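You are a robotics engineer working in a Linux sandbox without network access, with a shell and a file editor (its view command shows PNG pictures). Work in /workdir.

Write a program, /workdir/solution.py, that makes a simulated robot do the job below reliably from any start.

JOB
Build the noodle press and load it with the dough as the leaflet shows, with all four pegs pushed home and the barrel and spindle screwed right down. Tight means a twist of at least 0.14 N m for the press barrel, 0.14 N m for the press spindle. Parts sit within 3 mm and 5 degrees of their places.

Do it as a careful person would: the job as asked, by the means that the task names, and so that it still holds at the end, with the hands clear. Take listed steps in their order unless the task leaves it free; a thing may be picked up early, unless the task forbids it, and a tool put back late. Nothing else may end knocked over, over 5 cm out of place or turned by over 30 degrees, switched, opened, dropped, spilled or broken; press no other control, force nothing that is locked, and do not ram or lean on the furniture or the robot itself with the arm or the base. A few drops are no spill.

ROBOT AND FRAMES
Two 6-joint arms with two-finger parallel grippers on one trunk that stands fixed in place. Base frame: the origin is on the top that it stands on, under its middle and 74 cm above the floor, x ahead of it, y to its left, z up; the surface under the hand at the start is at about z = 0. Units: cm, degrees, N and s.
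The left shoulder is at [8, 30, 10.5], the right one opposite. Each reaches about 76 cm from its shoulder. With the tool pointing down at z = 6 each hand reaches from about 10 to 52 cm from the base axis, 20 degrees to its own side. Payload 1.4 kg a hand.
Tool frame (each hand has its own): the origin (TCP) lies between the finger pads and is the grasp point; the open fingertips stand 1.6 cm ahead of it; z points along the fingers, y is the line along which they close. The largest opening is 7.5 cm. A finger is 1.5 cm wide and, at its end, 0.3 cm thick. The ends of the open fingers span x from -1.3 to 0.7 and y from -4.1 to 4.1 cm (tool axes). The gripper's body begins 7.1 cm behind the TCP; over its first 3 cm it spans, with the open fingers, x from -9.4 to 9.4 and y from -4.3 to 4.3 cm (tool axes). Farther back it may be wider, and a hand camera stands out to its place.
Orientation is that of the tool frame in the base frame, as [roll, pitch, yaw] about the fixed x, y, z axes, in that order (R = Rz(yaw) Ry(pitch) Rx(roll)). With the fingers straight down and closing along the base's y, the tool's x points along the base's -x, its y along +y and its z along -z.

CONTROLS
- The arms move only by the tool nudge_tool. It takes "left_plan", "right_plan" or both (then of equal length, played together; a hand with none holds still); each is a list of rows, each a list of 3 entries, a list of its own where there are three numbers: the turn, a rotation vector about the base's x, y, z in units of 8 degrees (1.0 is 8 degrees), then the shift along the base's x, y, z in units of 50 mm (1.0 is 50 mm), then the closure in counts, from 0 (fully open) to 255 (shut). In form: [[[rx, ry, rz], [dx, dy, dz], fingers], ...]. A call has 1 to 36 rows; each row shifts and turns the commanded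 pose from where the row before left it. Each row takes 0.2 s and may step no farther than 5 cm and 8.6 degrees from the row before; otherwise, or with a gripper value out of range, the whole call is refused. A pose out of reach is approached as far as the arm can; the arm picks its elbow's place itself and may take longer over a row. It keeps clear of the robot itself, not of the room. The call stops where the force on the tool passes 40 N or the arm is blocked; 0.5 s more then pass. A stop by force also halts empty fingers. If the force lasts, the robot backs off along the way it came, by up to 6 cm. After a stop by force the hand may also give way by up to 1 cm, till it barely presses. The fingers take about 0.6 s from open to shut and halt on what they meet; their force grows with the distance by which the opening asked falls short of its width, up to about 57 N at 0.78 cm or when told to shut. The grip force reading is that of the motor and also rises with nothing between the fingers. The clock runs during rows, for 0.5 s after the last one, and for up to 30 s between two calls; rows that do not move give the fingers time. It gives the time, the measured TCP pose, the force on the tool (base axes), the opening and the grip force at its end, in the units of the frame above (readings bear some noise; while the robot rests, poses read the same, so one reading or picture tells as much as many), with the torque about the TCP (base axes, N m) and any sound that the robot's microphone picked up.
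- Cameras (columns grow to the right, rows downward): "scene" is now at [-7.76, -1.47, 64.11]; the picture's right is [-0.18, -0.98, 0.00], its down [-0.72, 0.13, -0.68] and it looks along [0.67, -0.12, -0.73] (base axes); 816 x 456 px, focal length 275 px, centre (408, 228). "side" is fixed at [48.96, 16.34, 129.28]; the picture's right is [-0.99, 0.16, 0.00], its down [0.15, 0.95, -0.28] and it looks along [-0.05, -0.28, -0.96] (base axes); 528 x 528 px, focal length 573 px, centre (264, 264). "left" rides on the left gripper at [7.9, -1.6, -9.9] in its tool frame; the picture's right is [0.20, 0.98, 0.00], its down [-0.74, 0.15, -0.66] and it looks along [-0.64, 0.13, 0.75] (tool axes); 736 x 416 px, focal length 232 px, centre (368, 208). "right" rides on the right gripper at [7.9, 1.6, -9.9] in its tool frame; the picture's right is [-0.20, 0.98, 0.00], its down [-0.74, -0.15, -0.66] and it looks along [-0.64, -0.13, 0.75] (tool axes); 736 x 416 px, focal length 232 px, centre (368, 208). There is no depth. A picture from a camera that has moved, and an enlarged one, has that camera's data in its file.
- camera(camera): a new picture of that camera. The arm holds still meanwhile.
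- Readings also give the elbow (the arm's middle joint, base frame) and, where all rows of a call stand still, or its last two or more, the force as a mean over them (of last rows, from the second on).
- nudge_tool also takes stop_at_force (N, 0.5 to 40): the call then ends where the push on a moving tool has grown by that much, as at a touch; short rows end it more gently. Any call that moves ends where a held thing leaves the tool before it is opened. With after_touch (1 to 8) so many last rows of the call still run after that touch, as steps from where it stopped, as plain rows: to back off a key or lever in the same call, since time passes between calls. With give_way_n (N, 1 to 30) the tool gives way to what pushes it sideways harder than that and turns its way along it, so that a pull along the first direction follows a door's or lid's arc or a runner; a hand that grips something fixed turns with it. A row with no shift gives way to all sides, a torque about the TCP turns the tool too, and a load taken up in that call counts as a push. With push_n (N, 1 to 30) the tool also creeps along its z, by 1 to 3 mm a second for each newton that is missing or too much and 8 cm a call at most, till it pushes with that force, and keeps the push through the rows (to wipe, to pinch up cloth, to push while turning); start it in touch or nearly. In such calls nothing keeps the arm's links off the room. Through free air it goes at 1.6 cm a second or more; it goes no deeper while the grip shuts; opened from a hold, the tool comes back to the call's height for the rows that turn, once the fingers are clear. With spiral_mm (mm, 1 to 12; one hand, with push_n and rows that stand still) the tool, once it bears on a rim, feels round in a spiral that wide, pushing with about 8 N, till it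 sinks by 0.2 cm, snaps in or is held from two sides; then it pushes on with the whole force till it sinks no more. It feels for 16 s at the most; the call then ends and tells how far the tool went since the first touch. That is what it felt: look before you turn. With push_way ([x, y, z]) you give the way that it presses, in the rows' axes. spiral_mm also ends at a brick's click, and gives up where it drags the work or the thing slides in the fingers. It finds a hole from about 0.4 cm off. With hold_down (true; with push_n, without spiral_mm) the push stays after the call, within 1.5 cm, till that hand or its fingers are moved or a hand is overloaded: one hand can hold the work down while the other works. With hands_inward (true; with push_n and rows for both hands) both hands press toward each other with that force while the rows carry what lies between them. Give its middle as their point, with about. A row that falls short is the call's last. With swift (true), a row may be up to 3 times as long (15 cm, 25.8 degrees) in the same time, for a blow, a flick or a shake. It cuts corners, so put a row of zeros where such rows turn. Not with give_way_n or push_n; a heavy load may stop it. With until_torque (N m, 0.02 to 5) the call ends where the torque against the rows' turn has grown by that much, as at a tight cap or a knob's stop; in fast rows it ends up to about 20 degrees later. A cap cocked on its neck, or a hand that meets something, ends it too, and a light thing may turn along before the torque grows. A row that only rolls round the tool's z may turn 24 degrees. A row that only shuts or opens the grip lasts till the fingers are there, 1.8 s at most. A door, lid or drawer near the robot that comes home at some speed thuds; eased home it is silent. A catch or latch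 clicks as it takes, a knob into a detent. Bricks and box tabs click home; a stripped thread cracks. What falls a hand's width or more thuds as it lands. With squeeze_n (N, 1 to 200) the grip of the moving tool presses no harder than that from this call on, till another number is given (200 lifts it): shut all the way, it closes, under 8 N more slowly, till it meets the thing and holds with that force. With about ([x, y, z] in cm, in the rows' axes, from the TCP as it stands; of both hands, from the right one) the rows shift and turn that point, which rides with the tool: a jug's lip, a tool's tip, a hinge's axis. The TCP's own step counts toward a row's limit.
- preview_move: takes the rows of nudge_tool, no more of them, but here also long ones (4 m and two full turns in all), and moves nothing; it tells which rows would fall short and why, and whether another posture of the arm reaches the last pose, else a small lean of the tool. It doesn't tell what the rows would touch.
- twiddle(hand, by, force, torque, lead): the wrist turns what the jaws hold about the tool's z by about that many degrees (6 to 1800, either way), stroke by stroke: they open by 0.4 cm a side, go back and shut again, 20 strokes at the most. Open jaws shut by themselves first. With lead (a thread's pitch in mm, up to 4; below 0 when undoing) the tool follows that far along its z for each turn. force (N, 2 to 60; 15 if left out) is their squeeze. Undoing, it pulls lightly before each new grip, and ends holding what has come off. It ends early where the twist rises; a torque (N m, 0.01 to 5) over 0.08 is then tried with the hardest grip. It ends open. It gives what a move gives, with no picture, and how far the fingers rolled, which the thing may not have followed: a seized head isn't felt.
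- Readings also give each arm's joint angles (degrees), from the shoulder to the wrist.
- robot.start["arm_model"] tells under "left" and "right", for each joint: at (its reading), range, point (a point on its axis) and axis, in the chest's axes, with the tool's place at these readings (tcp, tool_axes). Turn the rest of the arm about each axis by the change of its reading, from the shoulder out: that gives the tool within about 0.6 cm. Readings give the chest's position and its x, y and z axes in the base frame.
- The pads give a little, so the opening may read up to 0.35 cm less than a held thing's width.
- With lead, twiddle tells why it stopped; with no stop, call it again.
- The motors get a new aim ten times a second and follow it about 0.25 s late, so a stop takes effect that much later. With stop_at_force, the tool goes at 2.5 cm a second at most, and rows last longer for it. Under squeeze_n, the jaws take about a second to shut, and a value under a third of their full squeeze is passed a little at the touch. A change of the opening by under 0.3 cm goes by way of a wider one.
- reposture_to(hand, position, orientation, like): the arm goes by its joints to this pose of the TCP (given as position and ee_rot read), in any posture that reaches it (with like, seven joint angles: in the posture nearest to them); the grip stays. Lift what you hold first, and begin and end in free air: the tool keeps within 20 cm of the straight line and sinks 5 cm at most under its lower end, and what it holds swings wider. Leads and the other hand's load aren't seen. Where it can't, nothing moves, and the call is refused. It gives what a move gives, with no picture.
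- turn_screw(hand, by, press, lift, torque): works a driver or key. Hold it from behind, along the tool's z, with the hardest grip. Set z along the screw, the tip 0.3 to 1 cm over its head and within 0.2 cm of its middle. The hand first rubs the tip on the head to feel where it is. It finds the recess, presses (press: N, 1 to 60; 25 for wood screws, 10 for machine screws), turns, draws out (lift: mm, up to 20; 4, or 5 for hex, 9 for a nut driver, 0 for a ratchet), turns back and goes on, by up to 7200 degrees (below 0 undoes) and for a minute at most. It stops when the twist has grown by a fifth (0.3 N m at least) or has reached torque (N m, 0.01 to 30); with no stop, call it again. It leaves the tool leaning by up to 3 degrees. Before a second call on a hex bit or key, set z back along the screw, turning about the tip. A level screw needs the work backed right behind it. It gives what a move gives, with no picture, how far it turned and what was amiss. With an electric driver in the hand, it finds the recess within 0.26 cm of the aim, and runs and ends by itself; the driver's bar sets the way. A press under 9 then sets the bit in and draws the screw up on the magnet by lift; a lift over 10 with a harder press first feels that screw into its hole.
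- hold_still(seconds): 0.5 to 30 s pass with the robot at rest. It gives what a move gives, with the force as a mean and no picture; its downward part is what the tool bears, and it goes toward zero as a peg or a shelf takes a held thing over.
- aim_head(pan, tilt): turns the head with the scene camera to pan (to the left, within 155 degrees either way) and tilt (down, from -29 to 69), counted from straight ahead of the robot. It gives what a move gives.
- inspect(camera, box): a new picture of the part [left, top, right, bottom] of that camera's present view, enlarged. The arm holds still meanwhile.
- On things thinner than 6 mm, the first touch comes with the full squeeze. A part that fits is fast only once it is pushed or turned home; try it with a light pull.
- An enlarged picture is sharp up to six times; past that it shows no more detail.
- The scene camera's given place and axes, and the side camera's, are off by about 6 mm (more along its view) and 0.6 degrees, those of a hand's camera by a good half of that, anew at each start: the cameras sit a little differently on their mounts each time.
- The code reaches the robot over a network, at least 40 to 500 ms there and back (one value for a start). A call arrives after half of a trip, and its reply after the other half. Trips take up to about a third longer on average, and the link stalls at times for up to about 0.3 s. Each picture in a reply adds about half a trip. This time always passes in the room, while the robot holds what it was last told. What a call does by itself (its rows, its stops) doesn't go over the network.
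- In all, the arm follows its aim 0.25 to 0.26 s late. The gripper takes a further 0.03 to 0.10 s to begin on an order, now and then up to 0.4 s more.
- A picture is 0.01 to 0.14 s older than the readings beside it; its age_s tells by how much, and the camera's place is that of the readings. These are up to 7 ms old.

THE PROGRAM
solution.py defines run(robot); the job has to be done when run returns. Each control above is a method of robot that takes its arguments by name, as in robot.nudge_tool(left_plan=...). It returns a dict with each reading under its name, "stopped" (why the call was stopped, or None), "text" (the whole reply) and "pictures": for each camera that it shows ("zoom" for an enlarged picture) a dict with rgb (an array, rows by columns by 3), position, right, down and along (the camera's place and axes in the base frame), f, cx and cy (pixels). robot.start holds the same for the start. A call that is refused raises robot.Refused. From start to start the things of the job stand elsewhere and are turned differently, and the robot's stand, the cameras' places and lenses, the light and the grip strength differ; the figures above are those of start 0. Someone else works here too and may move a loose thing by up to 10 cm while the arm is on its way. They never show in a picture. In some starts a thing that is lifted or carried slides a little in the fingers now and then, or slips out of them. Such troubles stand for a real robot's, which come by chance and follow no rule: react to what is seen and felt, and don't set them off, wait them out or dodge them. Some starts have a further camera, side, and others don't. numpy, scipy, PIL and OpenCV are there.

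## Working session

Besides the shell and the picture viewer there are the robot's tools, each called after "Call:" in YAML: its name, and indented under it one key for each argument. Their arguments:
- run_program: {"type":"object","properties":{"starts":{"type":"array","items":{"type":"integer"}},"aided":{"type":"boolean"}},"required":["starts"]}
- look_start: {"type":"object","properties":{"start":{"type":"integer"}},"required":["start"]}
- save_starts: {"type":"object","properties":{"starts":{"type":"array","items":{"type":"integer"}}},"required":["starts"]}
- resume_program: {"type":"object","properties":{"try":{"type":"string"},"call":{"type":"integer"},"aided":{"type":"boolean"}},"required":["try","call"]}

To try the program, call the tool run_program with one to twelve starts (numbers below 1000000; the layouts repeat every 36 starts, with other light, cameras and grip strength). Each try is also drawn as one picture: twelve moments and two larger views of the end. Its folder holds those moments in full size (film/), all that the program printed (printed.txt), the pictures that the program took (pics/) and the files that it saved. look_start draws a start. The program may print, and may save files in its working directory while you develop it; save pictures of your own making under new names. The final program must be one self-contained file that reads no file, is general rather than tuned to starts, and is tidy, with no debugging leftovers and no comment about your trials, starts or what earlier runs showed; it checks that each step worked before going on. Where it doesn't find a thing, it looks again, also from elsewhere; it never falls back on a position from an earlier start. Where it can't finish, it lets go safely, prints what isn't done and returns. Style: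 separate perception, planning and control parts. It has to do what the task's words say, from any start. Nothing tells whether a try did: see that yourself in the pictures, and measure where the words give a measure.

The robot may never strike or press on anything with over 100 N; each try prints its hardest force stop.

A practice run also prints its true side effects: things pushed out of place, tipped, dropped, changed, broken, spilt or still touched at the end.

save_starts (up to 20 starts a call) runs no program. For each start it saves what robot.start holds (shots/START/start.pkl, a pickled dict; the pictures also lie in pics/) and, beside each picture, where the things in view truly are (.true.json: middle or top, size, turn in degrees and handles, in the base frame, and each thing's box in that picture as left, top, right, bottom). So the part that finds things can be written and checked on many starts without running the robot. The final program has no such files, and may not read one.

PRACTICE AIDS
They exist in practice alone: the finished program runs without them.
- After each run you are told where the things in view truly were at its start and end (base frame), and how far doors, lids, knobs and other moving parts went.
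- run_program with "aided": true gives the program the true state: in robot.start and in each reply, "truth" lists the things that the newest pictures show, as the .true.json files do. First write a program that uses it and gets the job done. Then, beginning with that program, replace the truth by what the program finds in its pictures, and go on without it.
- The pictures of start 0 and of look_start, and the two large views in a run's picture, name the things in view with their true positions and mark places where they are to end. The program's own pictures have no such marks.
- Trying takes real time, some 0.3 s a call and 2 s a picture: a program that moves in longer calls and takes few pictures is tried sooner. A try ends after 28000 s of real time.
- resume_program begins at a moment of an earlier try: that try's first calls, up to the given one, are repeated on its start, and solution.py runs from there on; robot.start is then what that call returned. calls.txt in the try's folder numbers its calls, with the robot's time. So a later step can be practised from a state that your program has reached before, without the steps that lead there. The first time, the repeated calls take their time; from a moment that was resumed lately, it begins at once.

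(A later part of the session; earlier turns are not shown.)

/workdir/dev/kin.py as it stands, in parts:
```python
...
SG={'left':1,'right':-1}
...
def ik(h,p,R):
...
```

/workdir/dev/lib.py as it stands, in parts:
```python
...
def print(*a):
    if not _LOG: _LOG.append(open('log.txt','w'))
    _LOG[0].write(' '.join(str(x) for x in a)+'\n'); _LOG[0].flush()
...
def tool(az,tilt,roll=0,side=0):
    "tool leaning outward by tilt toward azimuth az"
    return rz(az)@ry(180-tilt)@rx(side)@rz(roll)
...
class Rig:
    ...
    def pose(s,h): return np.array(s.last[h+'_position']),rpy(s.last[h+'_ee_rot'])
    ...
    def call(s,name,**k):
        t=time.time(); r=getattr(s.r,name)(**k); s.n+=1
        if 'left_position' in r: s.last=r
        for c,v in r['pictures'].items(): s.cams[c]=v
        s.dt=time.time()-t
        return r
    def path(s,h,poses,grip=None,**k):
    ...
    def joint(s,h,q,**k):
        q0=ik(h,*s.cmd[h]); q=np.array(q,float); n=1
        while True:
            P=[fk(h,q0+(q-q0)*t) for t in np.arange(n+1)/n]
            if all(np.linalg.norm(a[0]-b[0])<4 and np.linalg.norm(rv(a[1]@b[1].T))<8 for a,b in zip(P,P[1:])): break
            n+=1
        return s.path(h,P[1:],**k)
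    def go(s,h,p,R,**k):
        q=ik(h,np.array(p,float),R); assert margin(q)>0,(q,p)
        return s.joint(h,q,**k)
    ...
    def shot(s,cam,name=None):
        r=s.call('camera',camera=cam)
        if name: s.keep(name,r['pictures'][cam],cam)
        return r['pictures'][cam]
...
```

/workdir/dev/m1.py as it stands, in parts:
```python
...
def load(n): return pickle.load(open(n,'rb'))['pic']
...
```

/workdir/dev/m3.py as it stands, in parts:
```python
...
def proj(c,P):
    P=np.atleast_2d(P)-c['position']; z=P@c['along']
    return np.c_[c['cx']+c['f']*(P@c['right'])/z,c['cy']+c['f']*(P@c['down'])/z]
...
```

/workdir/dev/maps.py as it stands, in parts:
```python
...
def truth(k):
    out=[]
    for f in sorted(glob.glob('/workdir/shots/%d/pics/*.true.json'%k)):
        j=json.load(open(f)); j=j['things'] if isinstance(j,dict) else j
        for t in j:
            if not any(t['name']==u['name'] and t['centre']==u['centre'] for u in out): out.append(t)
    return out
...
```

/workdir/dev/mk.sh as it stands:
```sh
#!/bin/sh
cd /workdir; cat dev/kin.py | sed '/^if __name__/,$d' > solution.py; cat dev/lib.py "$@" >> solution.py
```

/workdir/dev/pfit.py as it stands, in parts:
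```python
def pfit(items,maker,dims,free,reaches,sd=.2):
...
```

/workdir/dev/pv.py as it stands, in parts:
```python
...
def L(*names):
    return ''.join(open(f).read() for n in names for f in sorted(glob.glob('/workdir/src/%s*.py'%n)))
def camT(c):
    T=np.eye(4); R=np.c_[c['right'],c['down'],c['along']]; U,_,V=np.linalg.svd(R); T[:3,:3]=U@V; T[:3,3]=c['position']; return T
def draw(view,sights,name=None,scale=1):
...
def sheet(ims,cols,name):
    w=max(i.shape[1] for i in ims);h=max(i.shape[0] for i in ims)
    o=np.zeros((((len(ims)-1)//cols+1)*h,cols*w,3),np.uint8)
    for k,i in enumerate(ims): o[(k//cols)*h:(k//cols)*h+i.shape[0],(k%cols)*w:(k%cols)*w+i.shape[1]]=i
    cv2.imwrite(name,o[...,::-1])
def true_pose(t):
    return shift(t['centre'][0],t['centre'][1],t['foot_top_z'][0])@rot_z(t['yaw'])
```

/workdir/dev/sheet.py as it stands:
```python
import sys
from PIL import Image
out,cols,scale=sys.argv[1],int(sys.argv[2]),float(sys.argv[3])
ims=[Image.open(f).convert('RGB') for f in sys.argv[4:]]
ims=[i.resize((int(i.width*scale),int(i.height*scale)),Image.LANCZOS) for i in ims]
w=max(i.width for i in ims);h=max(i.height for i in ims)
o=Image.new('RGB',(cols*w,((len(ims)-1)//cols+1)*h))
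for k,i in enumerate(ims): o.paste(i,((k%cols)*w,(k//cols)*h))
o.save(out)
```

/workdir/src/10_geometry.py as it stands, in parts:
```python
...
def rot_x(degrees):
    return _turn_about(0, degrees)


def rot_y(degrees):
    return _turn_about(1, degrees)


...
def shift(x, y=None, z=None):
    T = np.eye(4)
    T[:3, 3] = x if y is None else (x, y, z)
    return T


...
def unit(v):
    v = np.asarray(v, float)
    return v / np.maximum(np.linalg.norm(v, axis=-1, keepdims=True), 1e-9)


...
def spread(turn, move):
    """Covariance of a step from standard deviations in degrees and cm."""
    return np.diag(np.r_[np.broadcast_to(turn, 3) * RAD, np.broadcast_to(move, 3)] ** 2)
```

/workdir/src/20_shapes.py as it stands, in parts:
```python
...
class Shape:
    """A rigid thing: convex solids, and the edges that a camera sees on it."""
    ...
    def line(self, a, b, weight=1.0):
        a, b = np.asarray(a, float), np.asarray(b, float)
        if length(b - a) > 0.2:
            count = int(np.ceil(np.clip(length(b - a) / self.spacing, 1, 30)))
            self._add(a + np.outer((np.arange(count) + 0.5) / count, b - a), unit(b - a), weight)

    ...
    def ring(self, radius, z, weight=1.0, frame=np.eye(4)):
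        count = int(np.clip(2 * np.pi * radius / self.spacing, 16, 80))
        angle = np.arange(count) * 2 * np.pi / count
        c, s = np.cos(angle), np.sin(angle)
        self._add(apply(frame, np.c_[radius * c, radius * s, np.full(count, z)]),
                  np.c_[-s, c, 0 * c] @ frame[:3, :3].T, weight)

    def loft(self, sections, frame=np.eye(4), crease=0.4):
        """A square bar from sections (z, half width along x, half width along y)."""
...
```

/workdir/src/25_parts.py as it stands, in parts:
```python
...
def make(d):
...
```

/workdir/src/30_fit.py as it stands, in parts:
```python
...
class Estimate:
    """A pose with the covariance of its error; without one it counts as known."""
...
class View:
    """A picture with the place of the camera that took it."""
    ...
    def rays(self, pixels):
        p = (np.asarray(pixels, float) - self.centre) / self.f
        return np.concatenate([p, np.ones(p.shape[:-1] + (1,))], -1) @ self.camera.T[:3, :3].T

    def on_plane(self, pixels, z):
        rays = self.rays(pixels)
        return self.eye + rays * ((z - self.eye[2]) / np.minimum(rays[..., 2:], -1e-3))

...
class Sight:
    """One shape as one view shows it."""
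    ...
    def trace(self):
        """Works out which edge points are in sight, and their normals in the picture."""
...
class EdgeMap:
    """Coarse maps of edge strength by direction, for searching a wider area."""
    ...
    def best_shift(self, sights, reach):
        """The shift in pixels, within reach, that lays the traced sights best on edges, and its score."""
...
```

View /workdir/pics/a.png

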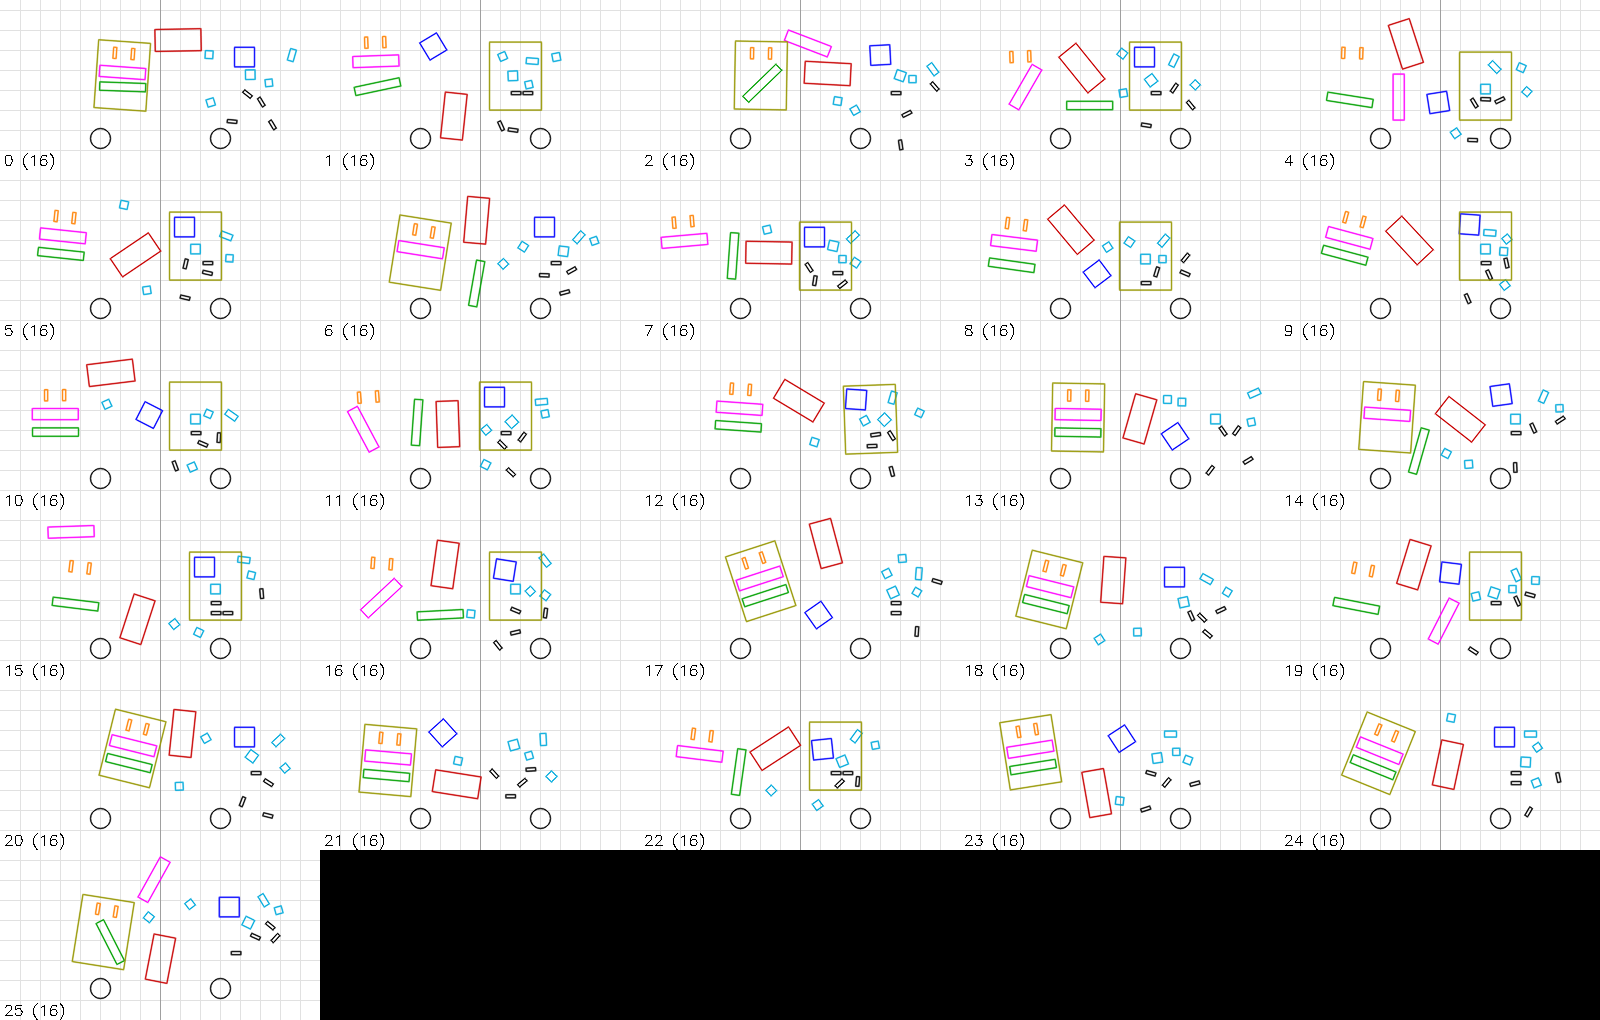

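View /workdir/pics/b.png

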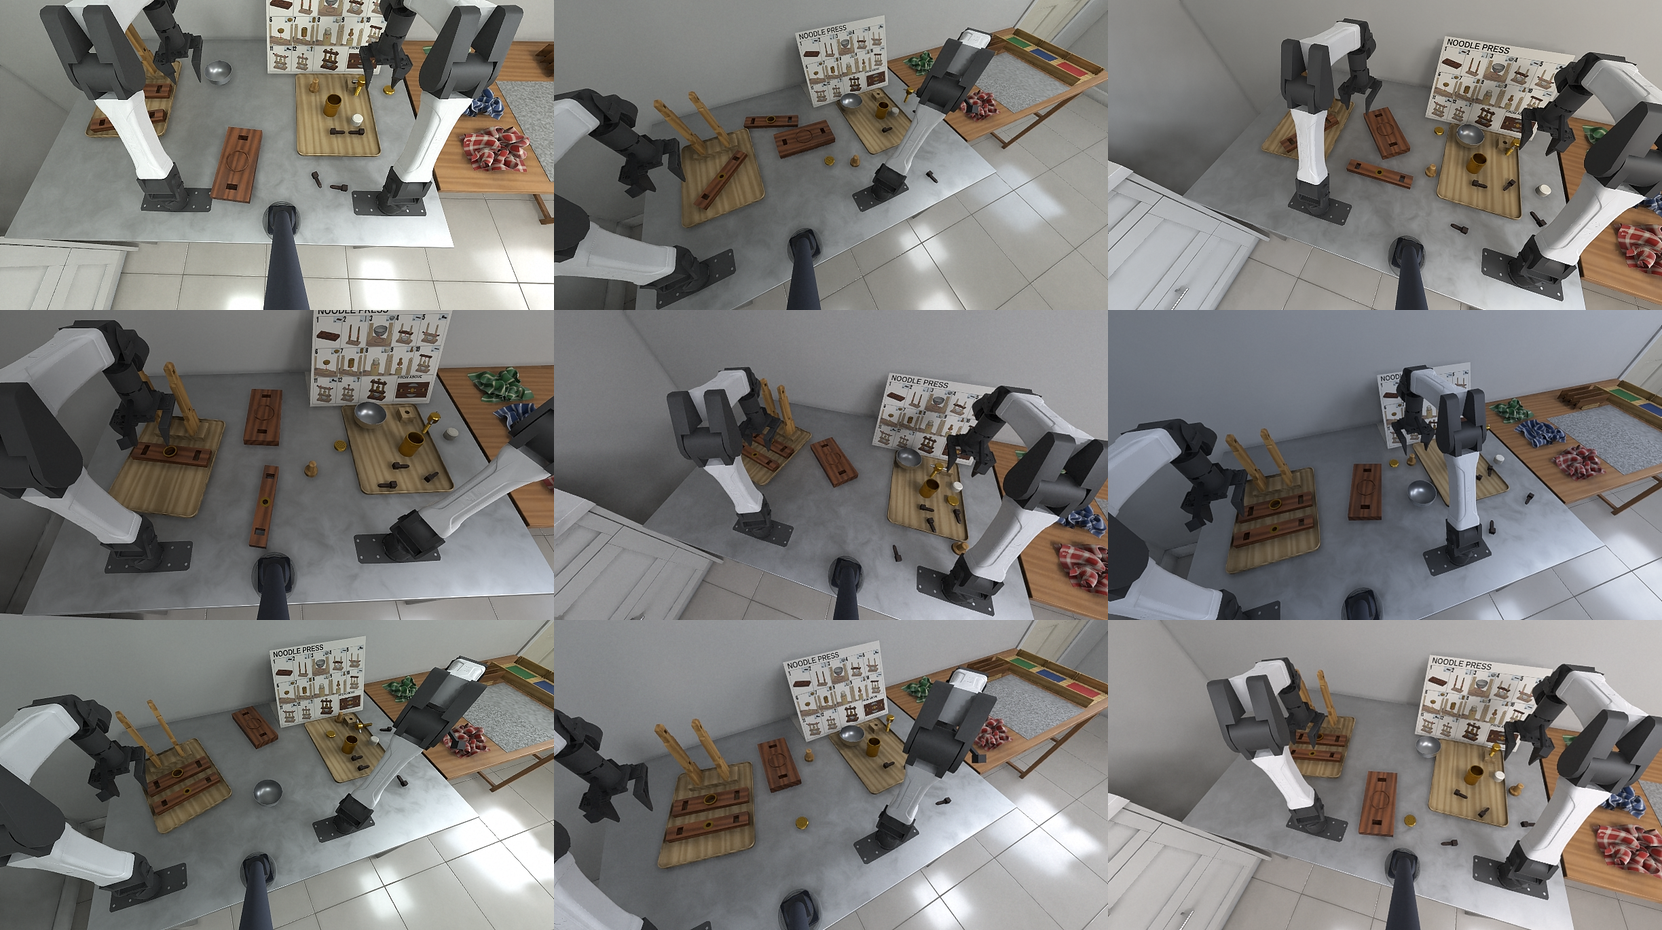

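```bash
cd /workdir; python dev/sheet.py pics/a.png 2 1.0 runs/007_start{12,18}/scene.png runs/007_start14/sc_bed.png runs/004_start0/sc_small.png runs/004_start0/sd_bedbeam.png runs/004_start0/sd_small.png; python - <<'EOF'
exec(open('/workdir/dev/maps.py').read().split("if __name__")[0])
for k in range(26):
    tr=truth(k); print(k,[(t['name'][:3],t['centre'],t['size'],t['yaw']) for t in tr if 'tray' in t['name'] or 'post' in t['name']][-2:])
EOF
```

```text
0 [('pre', [48.2, 13.8, 13.3], [1.6, 5.6, 25.3], -94.0), ('fra', [37.5, 19.1, 1.4], [26.0, 34.0, 2.7], -94.0)]
1 [('pre', [54.2, 48.1, 13.3], [1.6, 5.6, 25.3], -88.0), ('fit', [37.2, -17.5, 1.6], [26.0, 34.0, 3.1], -90.0)]
2 [('pre', [48.5, 15.2, 13.3], [1.6, 5.6, 25.3], -91.0), ('fra', [37.5, 19.8, 1.4], [26.0, 34.0, 2.7], -91.0)]
3 [('pre', [47.1, 45.6, 13.3], [1.6, 5.6, 25.3], -88.0), ('fit', [37.2, -17.5, 1.6], [26.0, 34.0, 3.1], -90.0)]
4 [('pre', [48.6, 39.6, 13.3], [1.6, 5.6, 25.3], -92.0), ('fit', [32.2, -22.5, 1.6], [26.0, 34.0, 3.1], -90.0)]
5 [('pre', [51.2, 43.3, 13.3], [1.6, 5.6, 25.3], -96.0), ('fit', [37.2, -17.5, 1.6], [26.0, 34.0, 3.1], -90.0)]
6 [('pre', [44.0, 23.9, 13.3], [1.6, 5.6, 25.3], -99.0), ('fra', [33.9, 30.1, 1.4], [26.0, 34.0, 2.7], -99.0)]
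7 [('pre', [49.7, 54.2, 13.3], [1.6, 5.6, 25.3], -85.0), ('fit', [32.2, -12.5, 1.6], [26.0, 34.0, 3.1], -90.0)]
8 [('pre', [47.6, 47.5, 13.3], [1.6, 5.6, 25.3], -97.0), ('fit', [32.2, -12.5, 1.6], [26.0, 34.0, 3.1], -90.0)]
9 [('pre', [49.3, 38.7, 13.3], [1.6, 5.6, 25.3], -105.0), ('fit', [37.2, -22.5, 1.6], [26.0, 34.0, 3.1], -90.0)]
10 [('pre', [47.7, 48.2, 13.3], [1.6, 5.6, 25.3], -90.0), ('fit', [37.2, -17.5, 1.6], [26.0, 34.0, 3.1], -90.0)]
11 [('pre', [47.0, 51.6, 13.3], [1.6, 5.6, 25.3], -86.0), ('fit', [37.2, -12.5, 1.6], [26.0, 34.0, 3.1], -90.0)]
12 [('pre', [50.3, 25.4, 13.3], [1.6, 5.6, 25.3], -94.0), ('fit', [35.6, -35.0, 1.6], [26.0, 34.0, 3.1], -88.0)]
13 [('pre', [47.4, 16.6, 13.3], [1.6, 5.6, 25.3], -91.0), ('fra', [36.5, 21.2, 1.4], [26.0, 34.0, 2.7], -91.0)]
14 [('pre', [47.3, 21.5, 13.3], [1.6, 5.6, 25.3], -94.0), ('fra', [36.6, 26.7, 1.4], [26.0, 34.0, 2.7], -94.0)]
15 [('pre', [46.0, 35.7, 13.3], [1.6, 5.6, 25.3], -97.0), ('fit', [37.2, -27.5, 1.6], [26.0, 34.0, 3.1], -90.0)]
16 [('pre', [48.1, 44.8, 13.3], [1.6, 5.6, 25.3], -94.0), ('fit', [37.2, -17.5, 1.6], [26.0, 34.0, 3.1], -90.0)]
17 [('pre', [51.4, 19.0, 13.3], [1.6, 5.6, 25.3], -72.0), ('fra', [39.6, 19.9, 1.4], [26.0, 34.0, 2.7], -72.0)]
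18 [('pre', [45.1, 28.6, 13.3], [1.6, 5.6, 25.3], -104.0), ('fra', [35.5, 35.6, 1.4], [26.0, 34.0, 2.7], -104.0)]
19 [('pre', [44.7, 34.3, 13.3], [1.6, 5.6, 25.3], -101.0), ('fit', [37.2, -27.5, 1.6], [26.0, 34.0, 3.1], -90.0)]
20 [('pre', [50.6, 7.1, 13.3], [1.6, 5.6, 25.3], -104.0), ('fra', [41.0, 14.0, 1.4], [26.0, 34.0, 2.7], -104.0)]
21 [('pre', [45.5, 40.8, 13.3], [1.6, 5.6, 25.3], -95.0), ('fra', [35.0, 46.3, 1.4], [26.0, 34.0, 2.7], -95.0)]
22 [('pre', [47.1, 44.7, 13.3], [1.6, 5.6, 25.3], -97.0), ('fit', [37.2, -17.5, 1.6], [26.0, 34.0, 3.1], -90.0)]
23 [('pre', [50.7, 42.2, 13.3], [1.6, 5.6, 25.3], -81.0), ('fra', [39.1, 44.9, 1.4], [26.0, 34.0, 2.7], -81.0)]
24 [('pre', [47.1, 22.7, 13.3], [1.6, 5.6, 25.3], -112.0), ('fra', [38.6, 31.0, 1.4], [26.0, 34.0, 2.7], -112.0)]
25 [('pre', [44.4, 22.4, 13.3], [1.6, 5.6, 25.3], -99.0), ('fra', [34.2, 28.6, 1.4], [26.0, 34.0, 2.7], -99.0)]
```

View /workdir/pics/a.png

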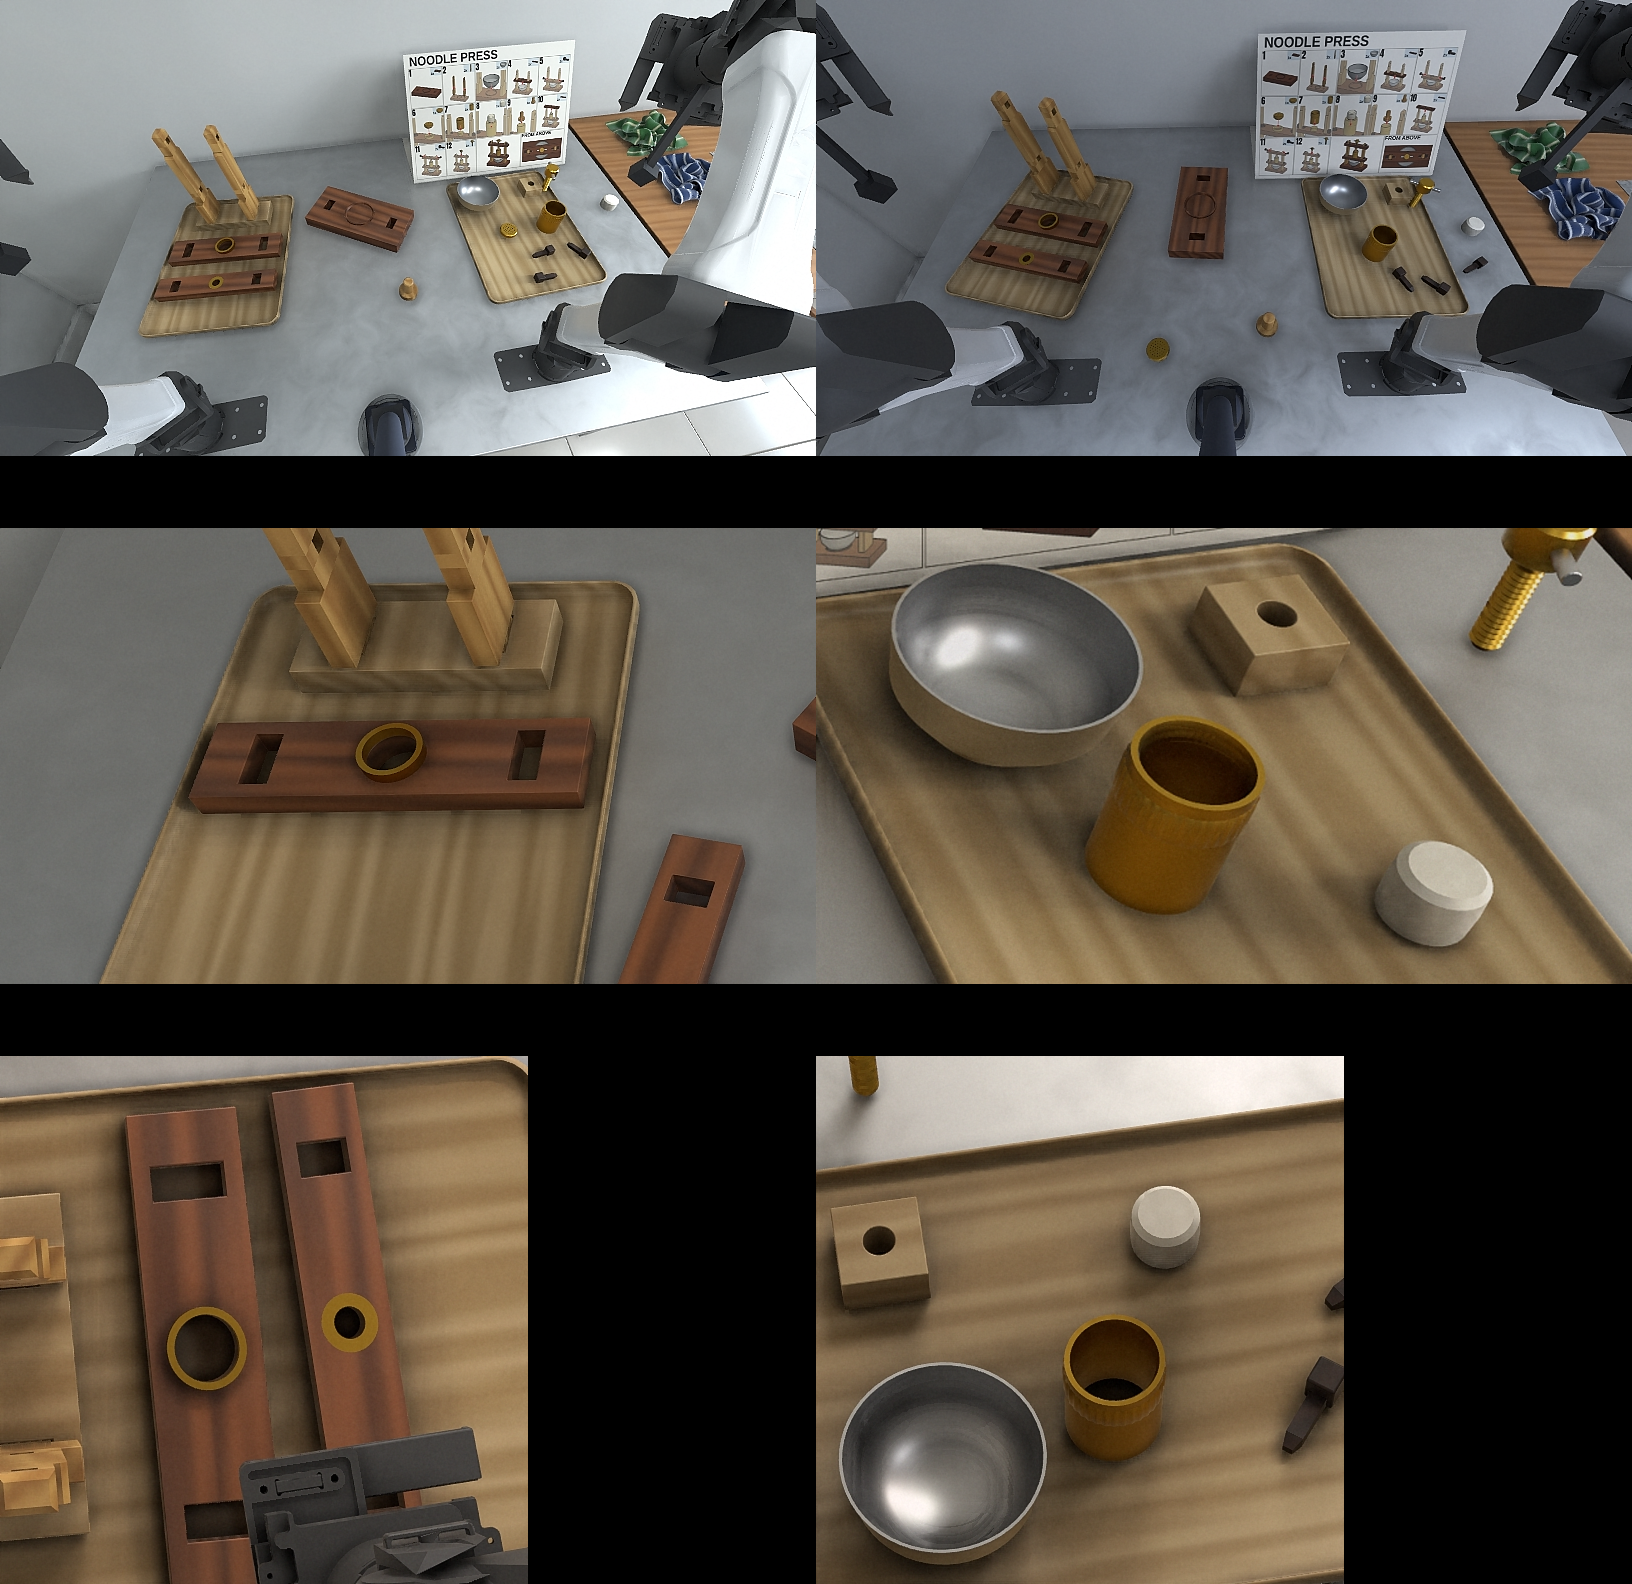

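```bash
cd /workdir; cat > dev/f9.py <<'EOF'
exec(open('/workdir/dev/maps.py').read().split("if __name__")[0]); exec(L('25','30')); exec(open('/workdir/dev/pfit.py').read())
np.set_printoptions(precision=2,suppress=True,linewidth=200)
D=dict(rim=1.41,w=.41,hx=8.01,hy=2.81,hc=11.,hh=2.7,bx=2.21,bcx=7.5,bcy=12.,lw=21.,lh=30.1,lean=15.)
def mk(d):
    S={}
    for n in ('frame tray','fittings tray'):
        s=Shape(1.); 
        for k in (-1,1):
            for w in (0,d['w']): s.line([k*(13-w),-15,d['rim']],[k*(13-w),15,d['rim']]); s.line([-11,k*(17-w),d['rim']],[11,k*(17-w),d['rim']])
        s.spacing=.4
        if n[1]=='r': s.loft([(.5,d['hx'],d['hy']),(d['hh'],d['hx'],d['hy'])],shift(0,d['hc'],0))
        else: s.loft([(.5,d['bx'],d['bx']),(3.1,d['bx'],d['bx'])],shift(d['bcx'],d['bcy'],0)); s.ring(.8,3.1,2,shift(d['bcx'],d['bcy'],0))
        S[n]=s
    s=Shape(1.); s.loft([(0,.05,d['lw']),(d['lh'],.05,d['lw'])],rot_y(d['lean'])); S['leaf']=s
    return S
S=make({**DIM,'p_s1':8.1,'pitch':8.0}); items=[]
for st in (12,14,18,5):
    d='/workdir/runs/007_start%d/'%st; tr=pickle.load(open(d+'start.pkl','rb'))['truth']
    pics={n:pickle.load(open(d+'sc_%s.pkl'%n,'rb'))['pic'] for n in S}
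    cam=Estimate(camT(pics['base']),spread(.6,.6)); c0=cam.T.copy()
    V={n:View(p,cam) for n,p in pics.items()}; sights=[]
    for t in tr:
        n=t['name'].split()[-1]
        if n in S: sights.append(Sight(V[n],S[n],Estimate(true_pose(t),spread([.01,.01,.3],[.03,.03,.01 if n!='post' else .03]))))
    s=sights[0]; s.trace(); sh,sc=EdgeMap(s.view,3).best_shift([s],50)
    cam.T=cam.T@rot_y(-sh[0]/s.view.f/RAD)@rot_x(sh[1]/s.view.f/RAD)
    fit(sights,(.8,.4,.2,.1),{cam:c0}); cam.cov=None
    wide=View(pickle.load(open(d+'scene.pkl','rb'))['pic'],cam)
    for t in tr:
        if 'tray' in t['name']:
            e=Estimate(true_pose(t),spread([.01,.01,.3],[.03,.03,.01])); items+=[(v,t['name'],e) for v in ([wide,V['bed'],V['beam']] if 'fra' in t['name'] else [wide])]
    if st==12: W=wide; print(wide.on_plane([[414,182],[565,162],[531,184]],0),wide.on_plane([[531,184]],3.1),wide.eye); C=[[403,55],[575,40]]
    if st==18: print(wide.on_plane([[1255-816,178],[1440-816,177],[1000-816,128],[1250-816,123],[1445-816,123],[1570-816,320]],0)); W2=wide
for w,b,c in ((W,[[414,182],[565,162]],[[403,55],[575,40]]),(W2,[[439,178],[624,177]],[[442,34],[650,30]])):
    B=w.on_plane(b,0); u=unit(B[1]-B[0])
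    for p,r in zip(B,w.rays(c)): k=(p-w.eye)@u/(r@u); print('top',w.eye+k*r)
d,ss=pfit(items,mk,D,[k for k in D if k[0]!='l'],(1.,.6,.3,.2),sd=.6)
sheet([draw(ss[k].view,ss) for k in (0,2,4,5)],2,'/workdir/pics/a.png')
EOF
python dev/f9.py
```

```text
[[ 55.52 -14.28   0.  ]
 [ 55.66 -56.89   0.  ]
 [ 49.25 -44.27   0.  ]] [[ 46.46 -42.18   3.1 ]] [-8.26 -1.38 63.83]
[[ 50.3   -9.23  -0.  ]
 [ 49.32 -53.18   0.  ]
 [ 70.5   57.9    0.  ]
 [ 70.46  -9.4    0.  ]
 [ 68.82 -61.89   0.  ]
 [ 13.93 -63.49   0.  ]]
top [ 70.16 -14.23  26.29]
top [ 70.62 -56.84  25.95]
top [69.03 -9.64 24.32]
top [ 68.34 -53.61  24.72]
rim=1.226(15) w=0.054(7) hx=7.976(9) hy=3.004(9) hc=11.035(15) hh=2.636(16) bx=2.852(25) bcx=8.064(42) bcy=12.100(46)
```

View /workdir/pics/a.png

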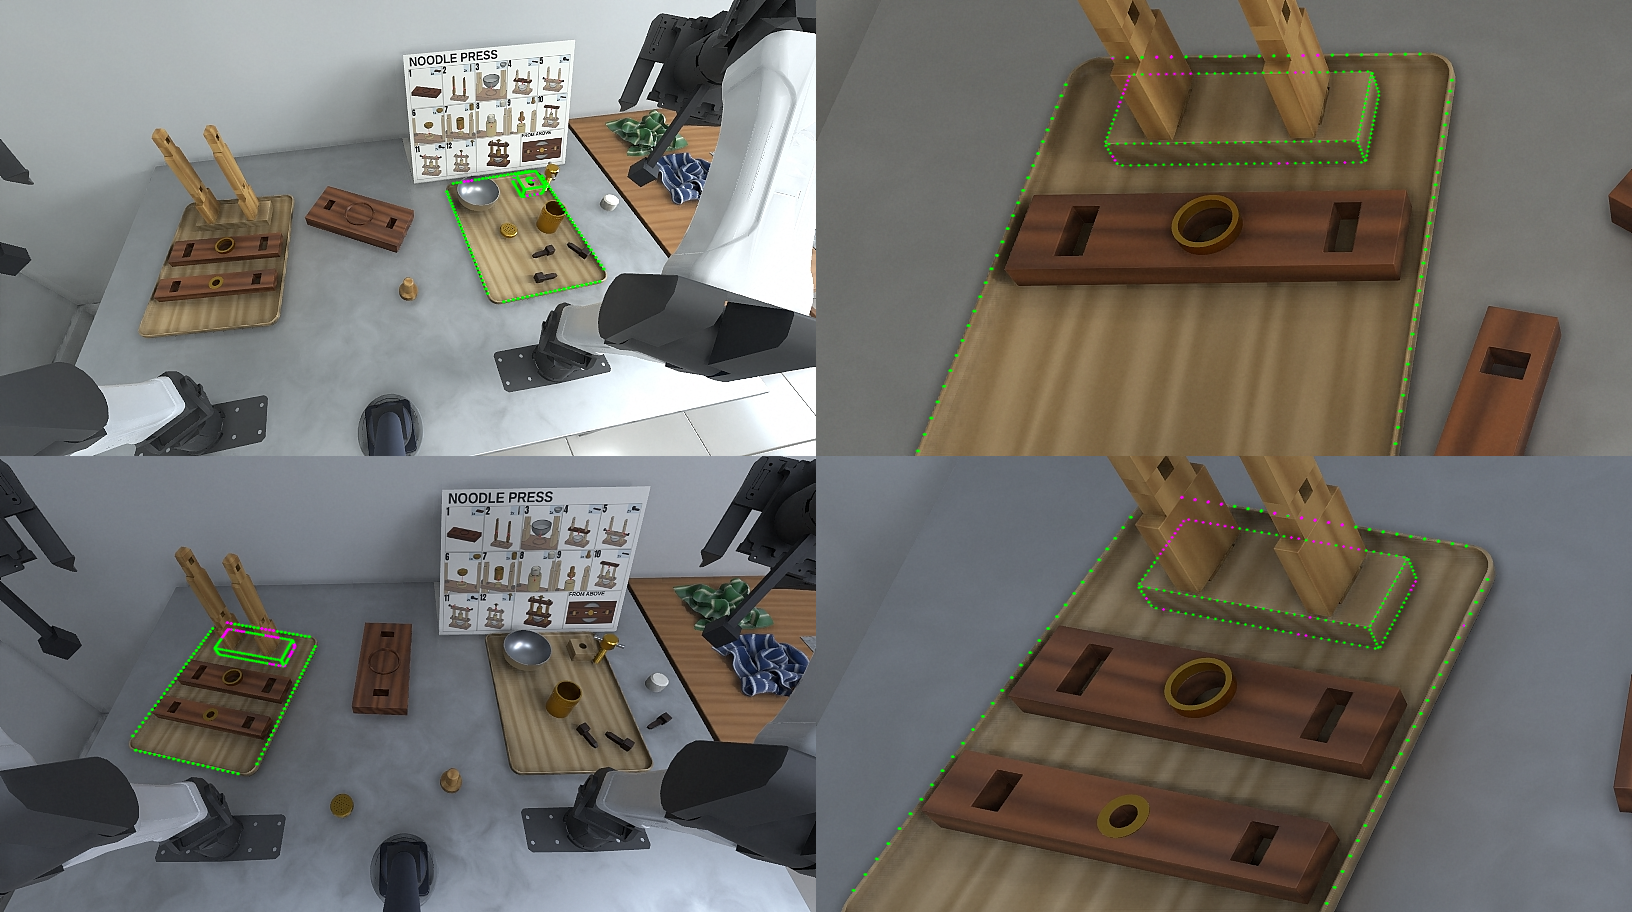

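```bash
cd /workdir; cat > dev/e4.py <<'EOF'
import cv2,os
def run(robot):
    g=Rig(robot); truth=robot.start['truth']
    print('can read',os.path.exists('/workdir/dev/kin.py'),os.getcwd(),os.cpu_count())
    rows={}
    for h in SG:
        p,R=g.cmd[h]; q=ik(h,p,R)
        g.joint(h,[q[0],-18,85,80,90,0]); g.joint(h,[q[0],-20,78,72,90,0]); g.joint(h,[-30,-20,78,72,90,0])
    r=g.call('aim_head',pan=0,tilt=55); print(list(r['pictures']))
    wide=g.shot('scene'); W,H=816,456
    P=np.array([[x,y,0] for x in (0,66) for y in (-68,68)]+[[55,60,27],[55,0,27]],float); u=proj(wide,P)
    lo=np.maximum(u.min(0),0); hi=np.minimum(u.max(0),[W,H]); w,h=306,171; tiles=[]
    for x in np.linspace(lo[0],hi[0]-w,int(np.ceil((hi[0]-lo[0])/w))):
        for y in np.linspace(lo[1],hi[1]-h,int(np.ceil((hi[1]-lo[1])/h))):
            r=g.call('inspect',camera='scene',box=[int(x),int(y),int(x)+w,int(y)+h]); tiles.append(r['pictures']['zoom'])
    fing={h:(g.shot(h),{k:v for k,v in g.last.items() if k!='pictures'}) for h in SG}
    pickle.dump(dict(wide=wide,tiles=tiles,truth=truth,read={k:v for k,v in g.last.items() if k!='pictures'},fing=fing),open('pano.pkl','wb'))
    if [t for t in truth if t['name']=='press base'][0]['centre'][0]<47: return
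    h='right'; out=[]
    def rec(tag): out.append((tag,ik(h,*g.cmd[h]),ik(h,*g.pose(h)),g.last[h+'_wrist_force'],g.last[h+'_wrist_torque'],g.last['time']))
    g.joint(h,[60,-20,85,72,90,0]); g.go(h,[20,-3,14],tool(40,40)); rec('go')
    for k in range(3): g.call('hold_still',seconds=.5); rec('hold')
    q=ik(h,*g.cmd[h])
    for d in [.25]*8+[-.25]*14+[.25]*6+[3,-3,3,-3]:
        q=q+d; g.joint(h,q); rec(d)
    pickle.dump(out,open('fric.pkl','wb'))
EOF
sh dev/mk.sh dev/e4.py
```

```text
(no output)
```

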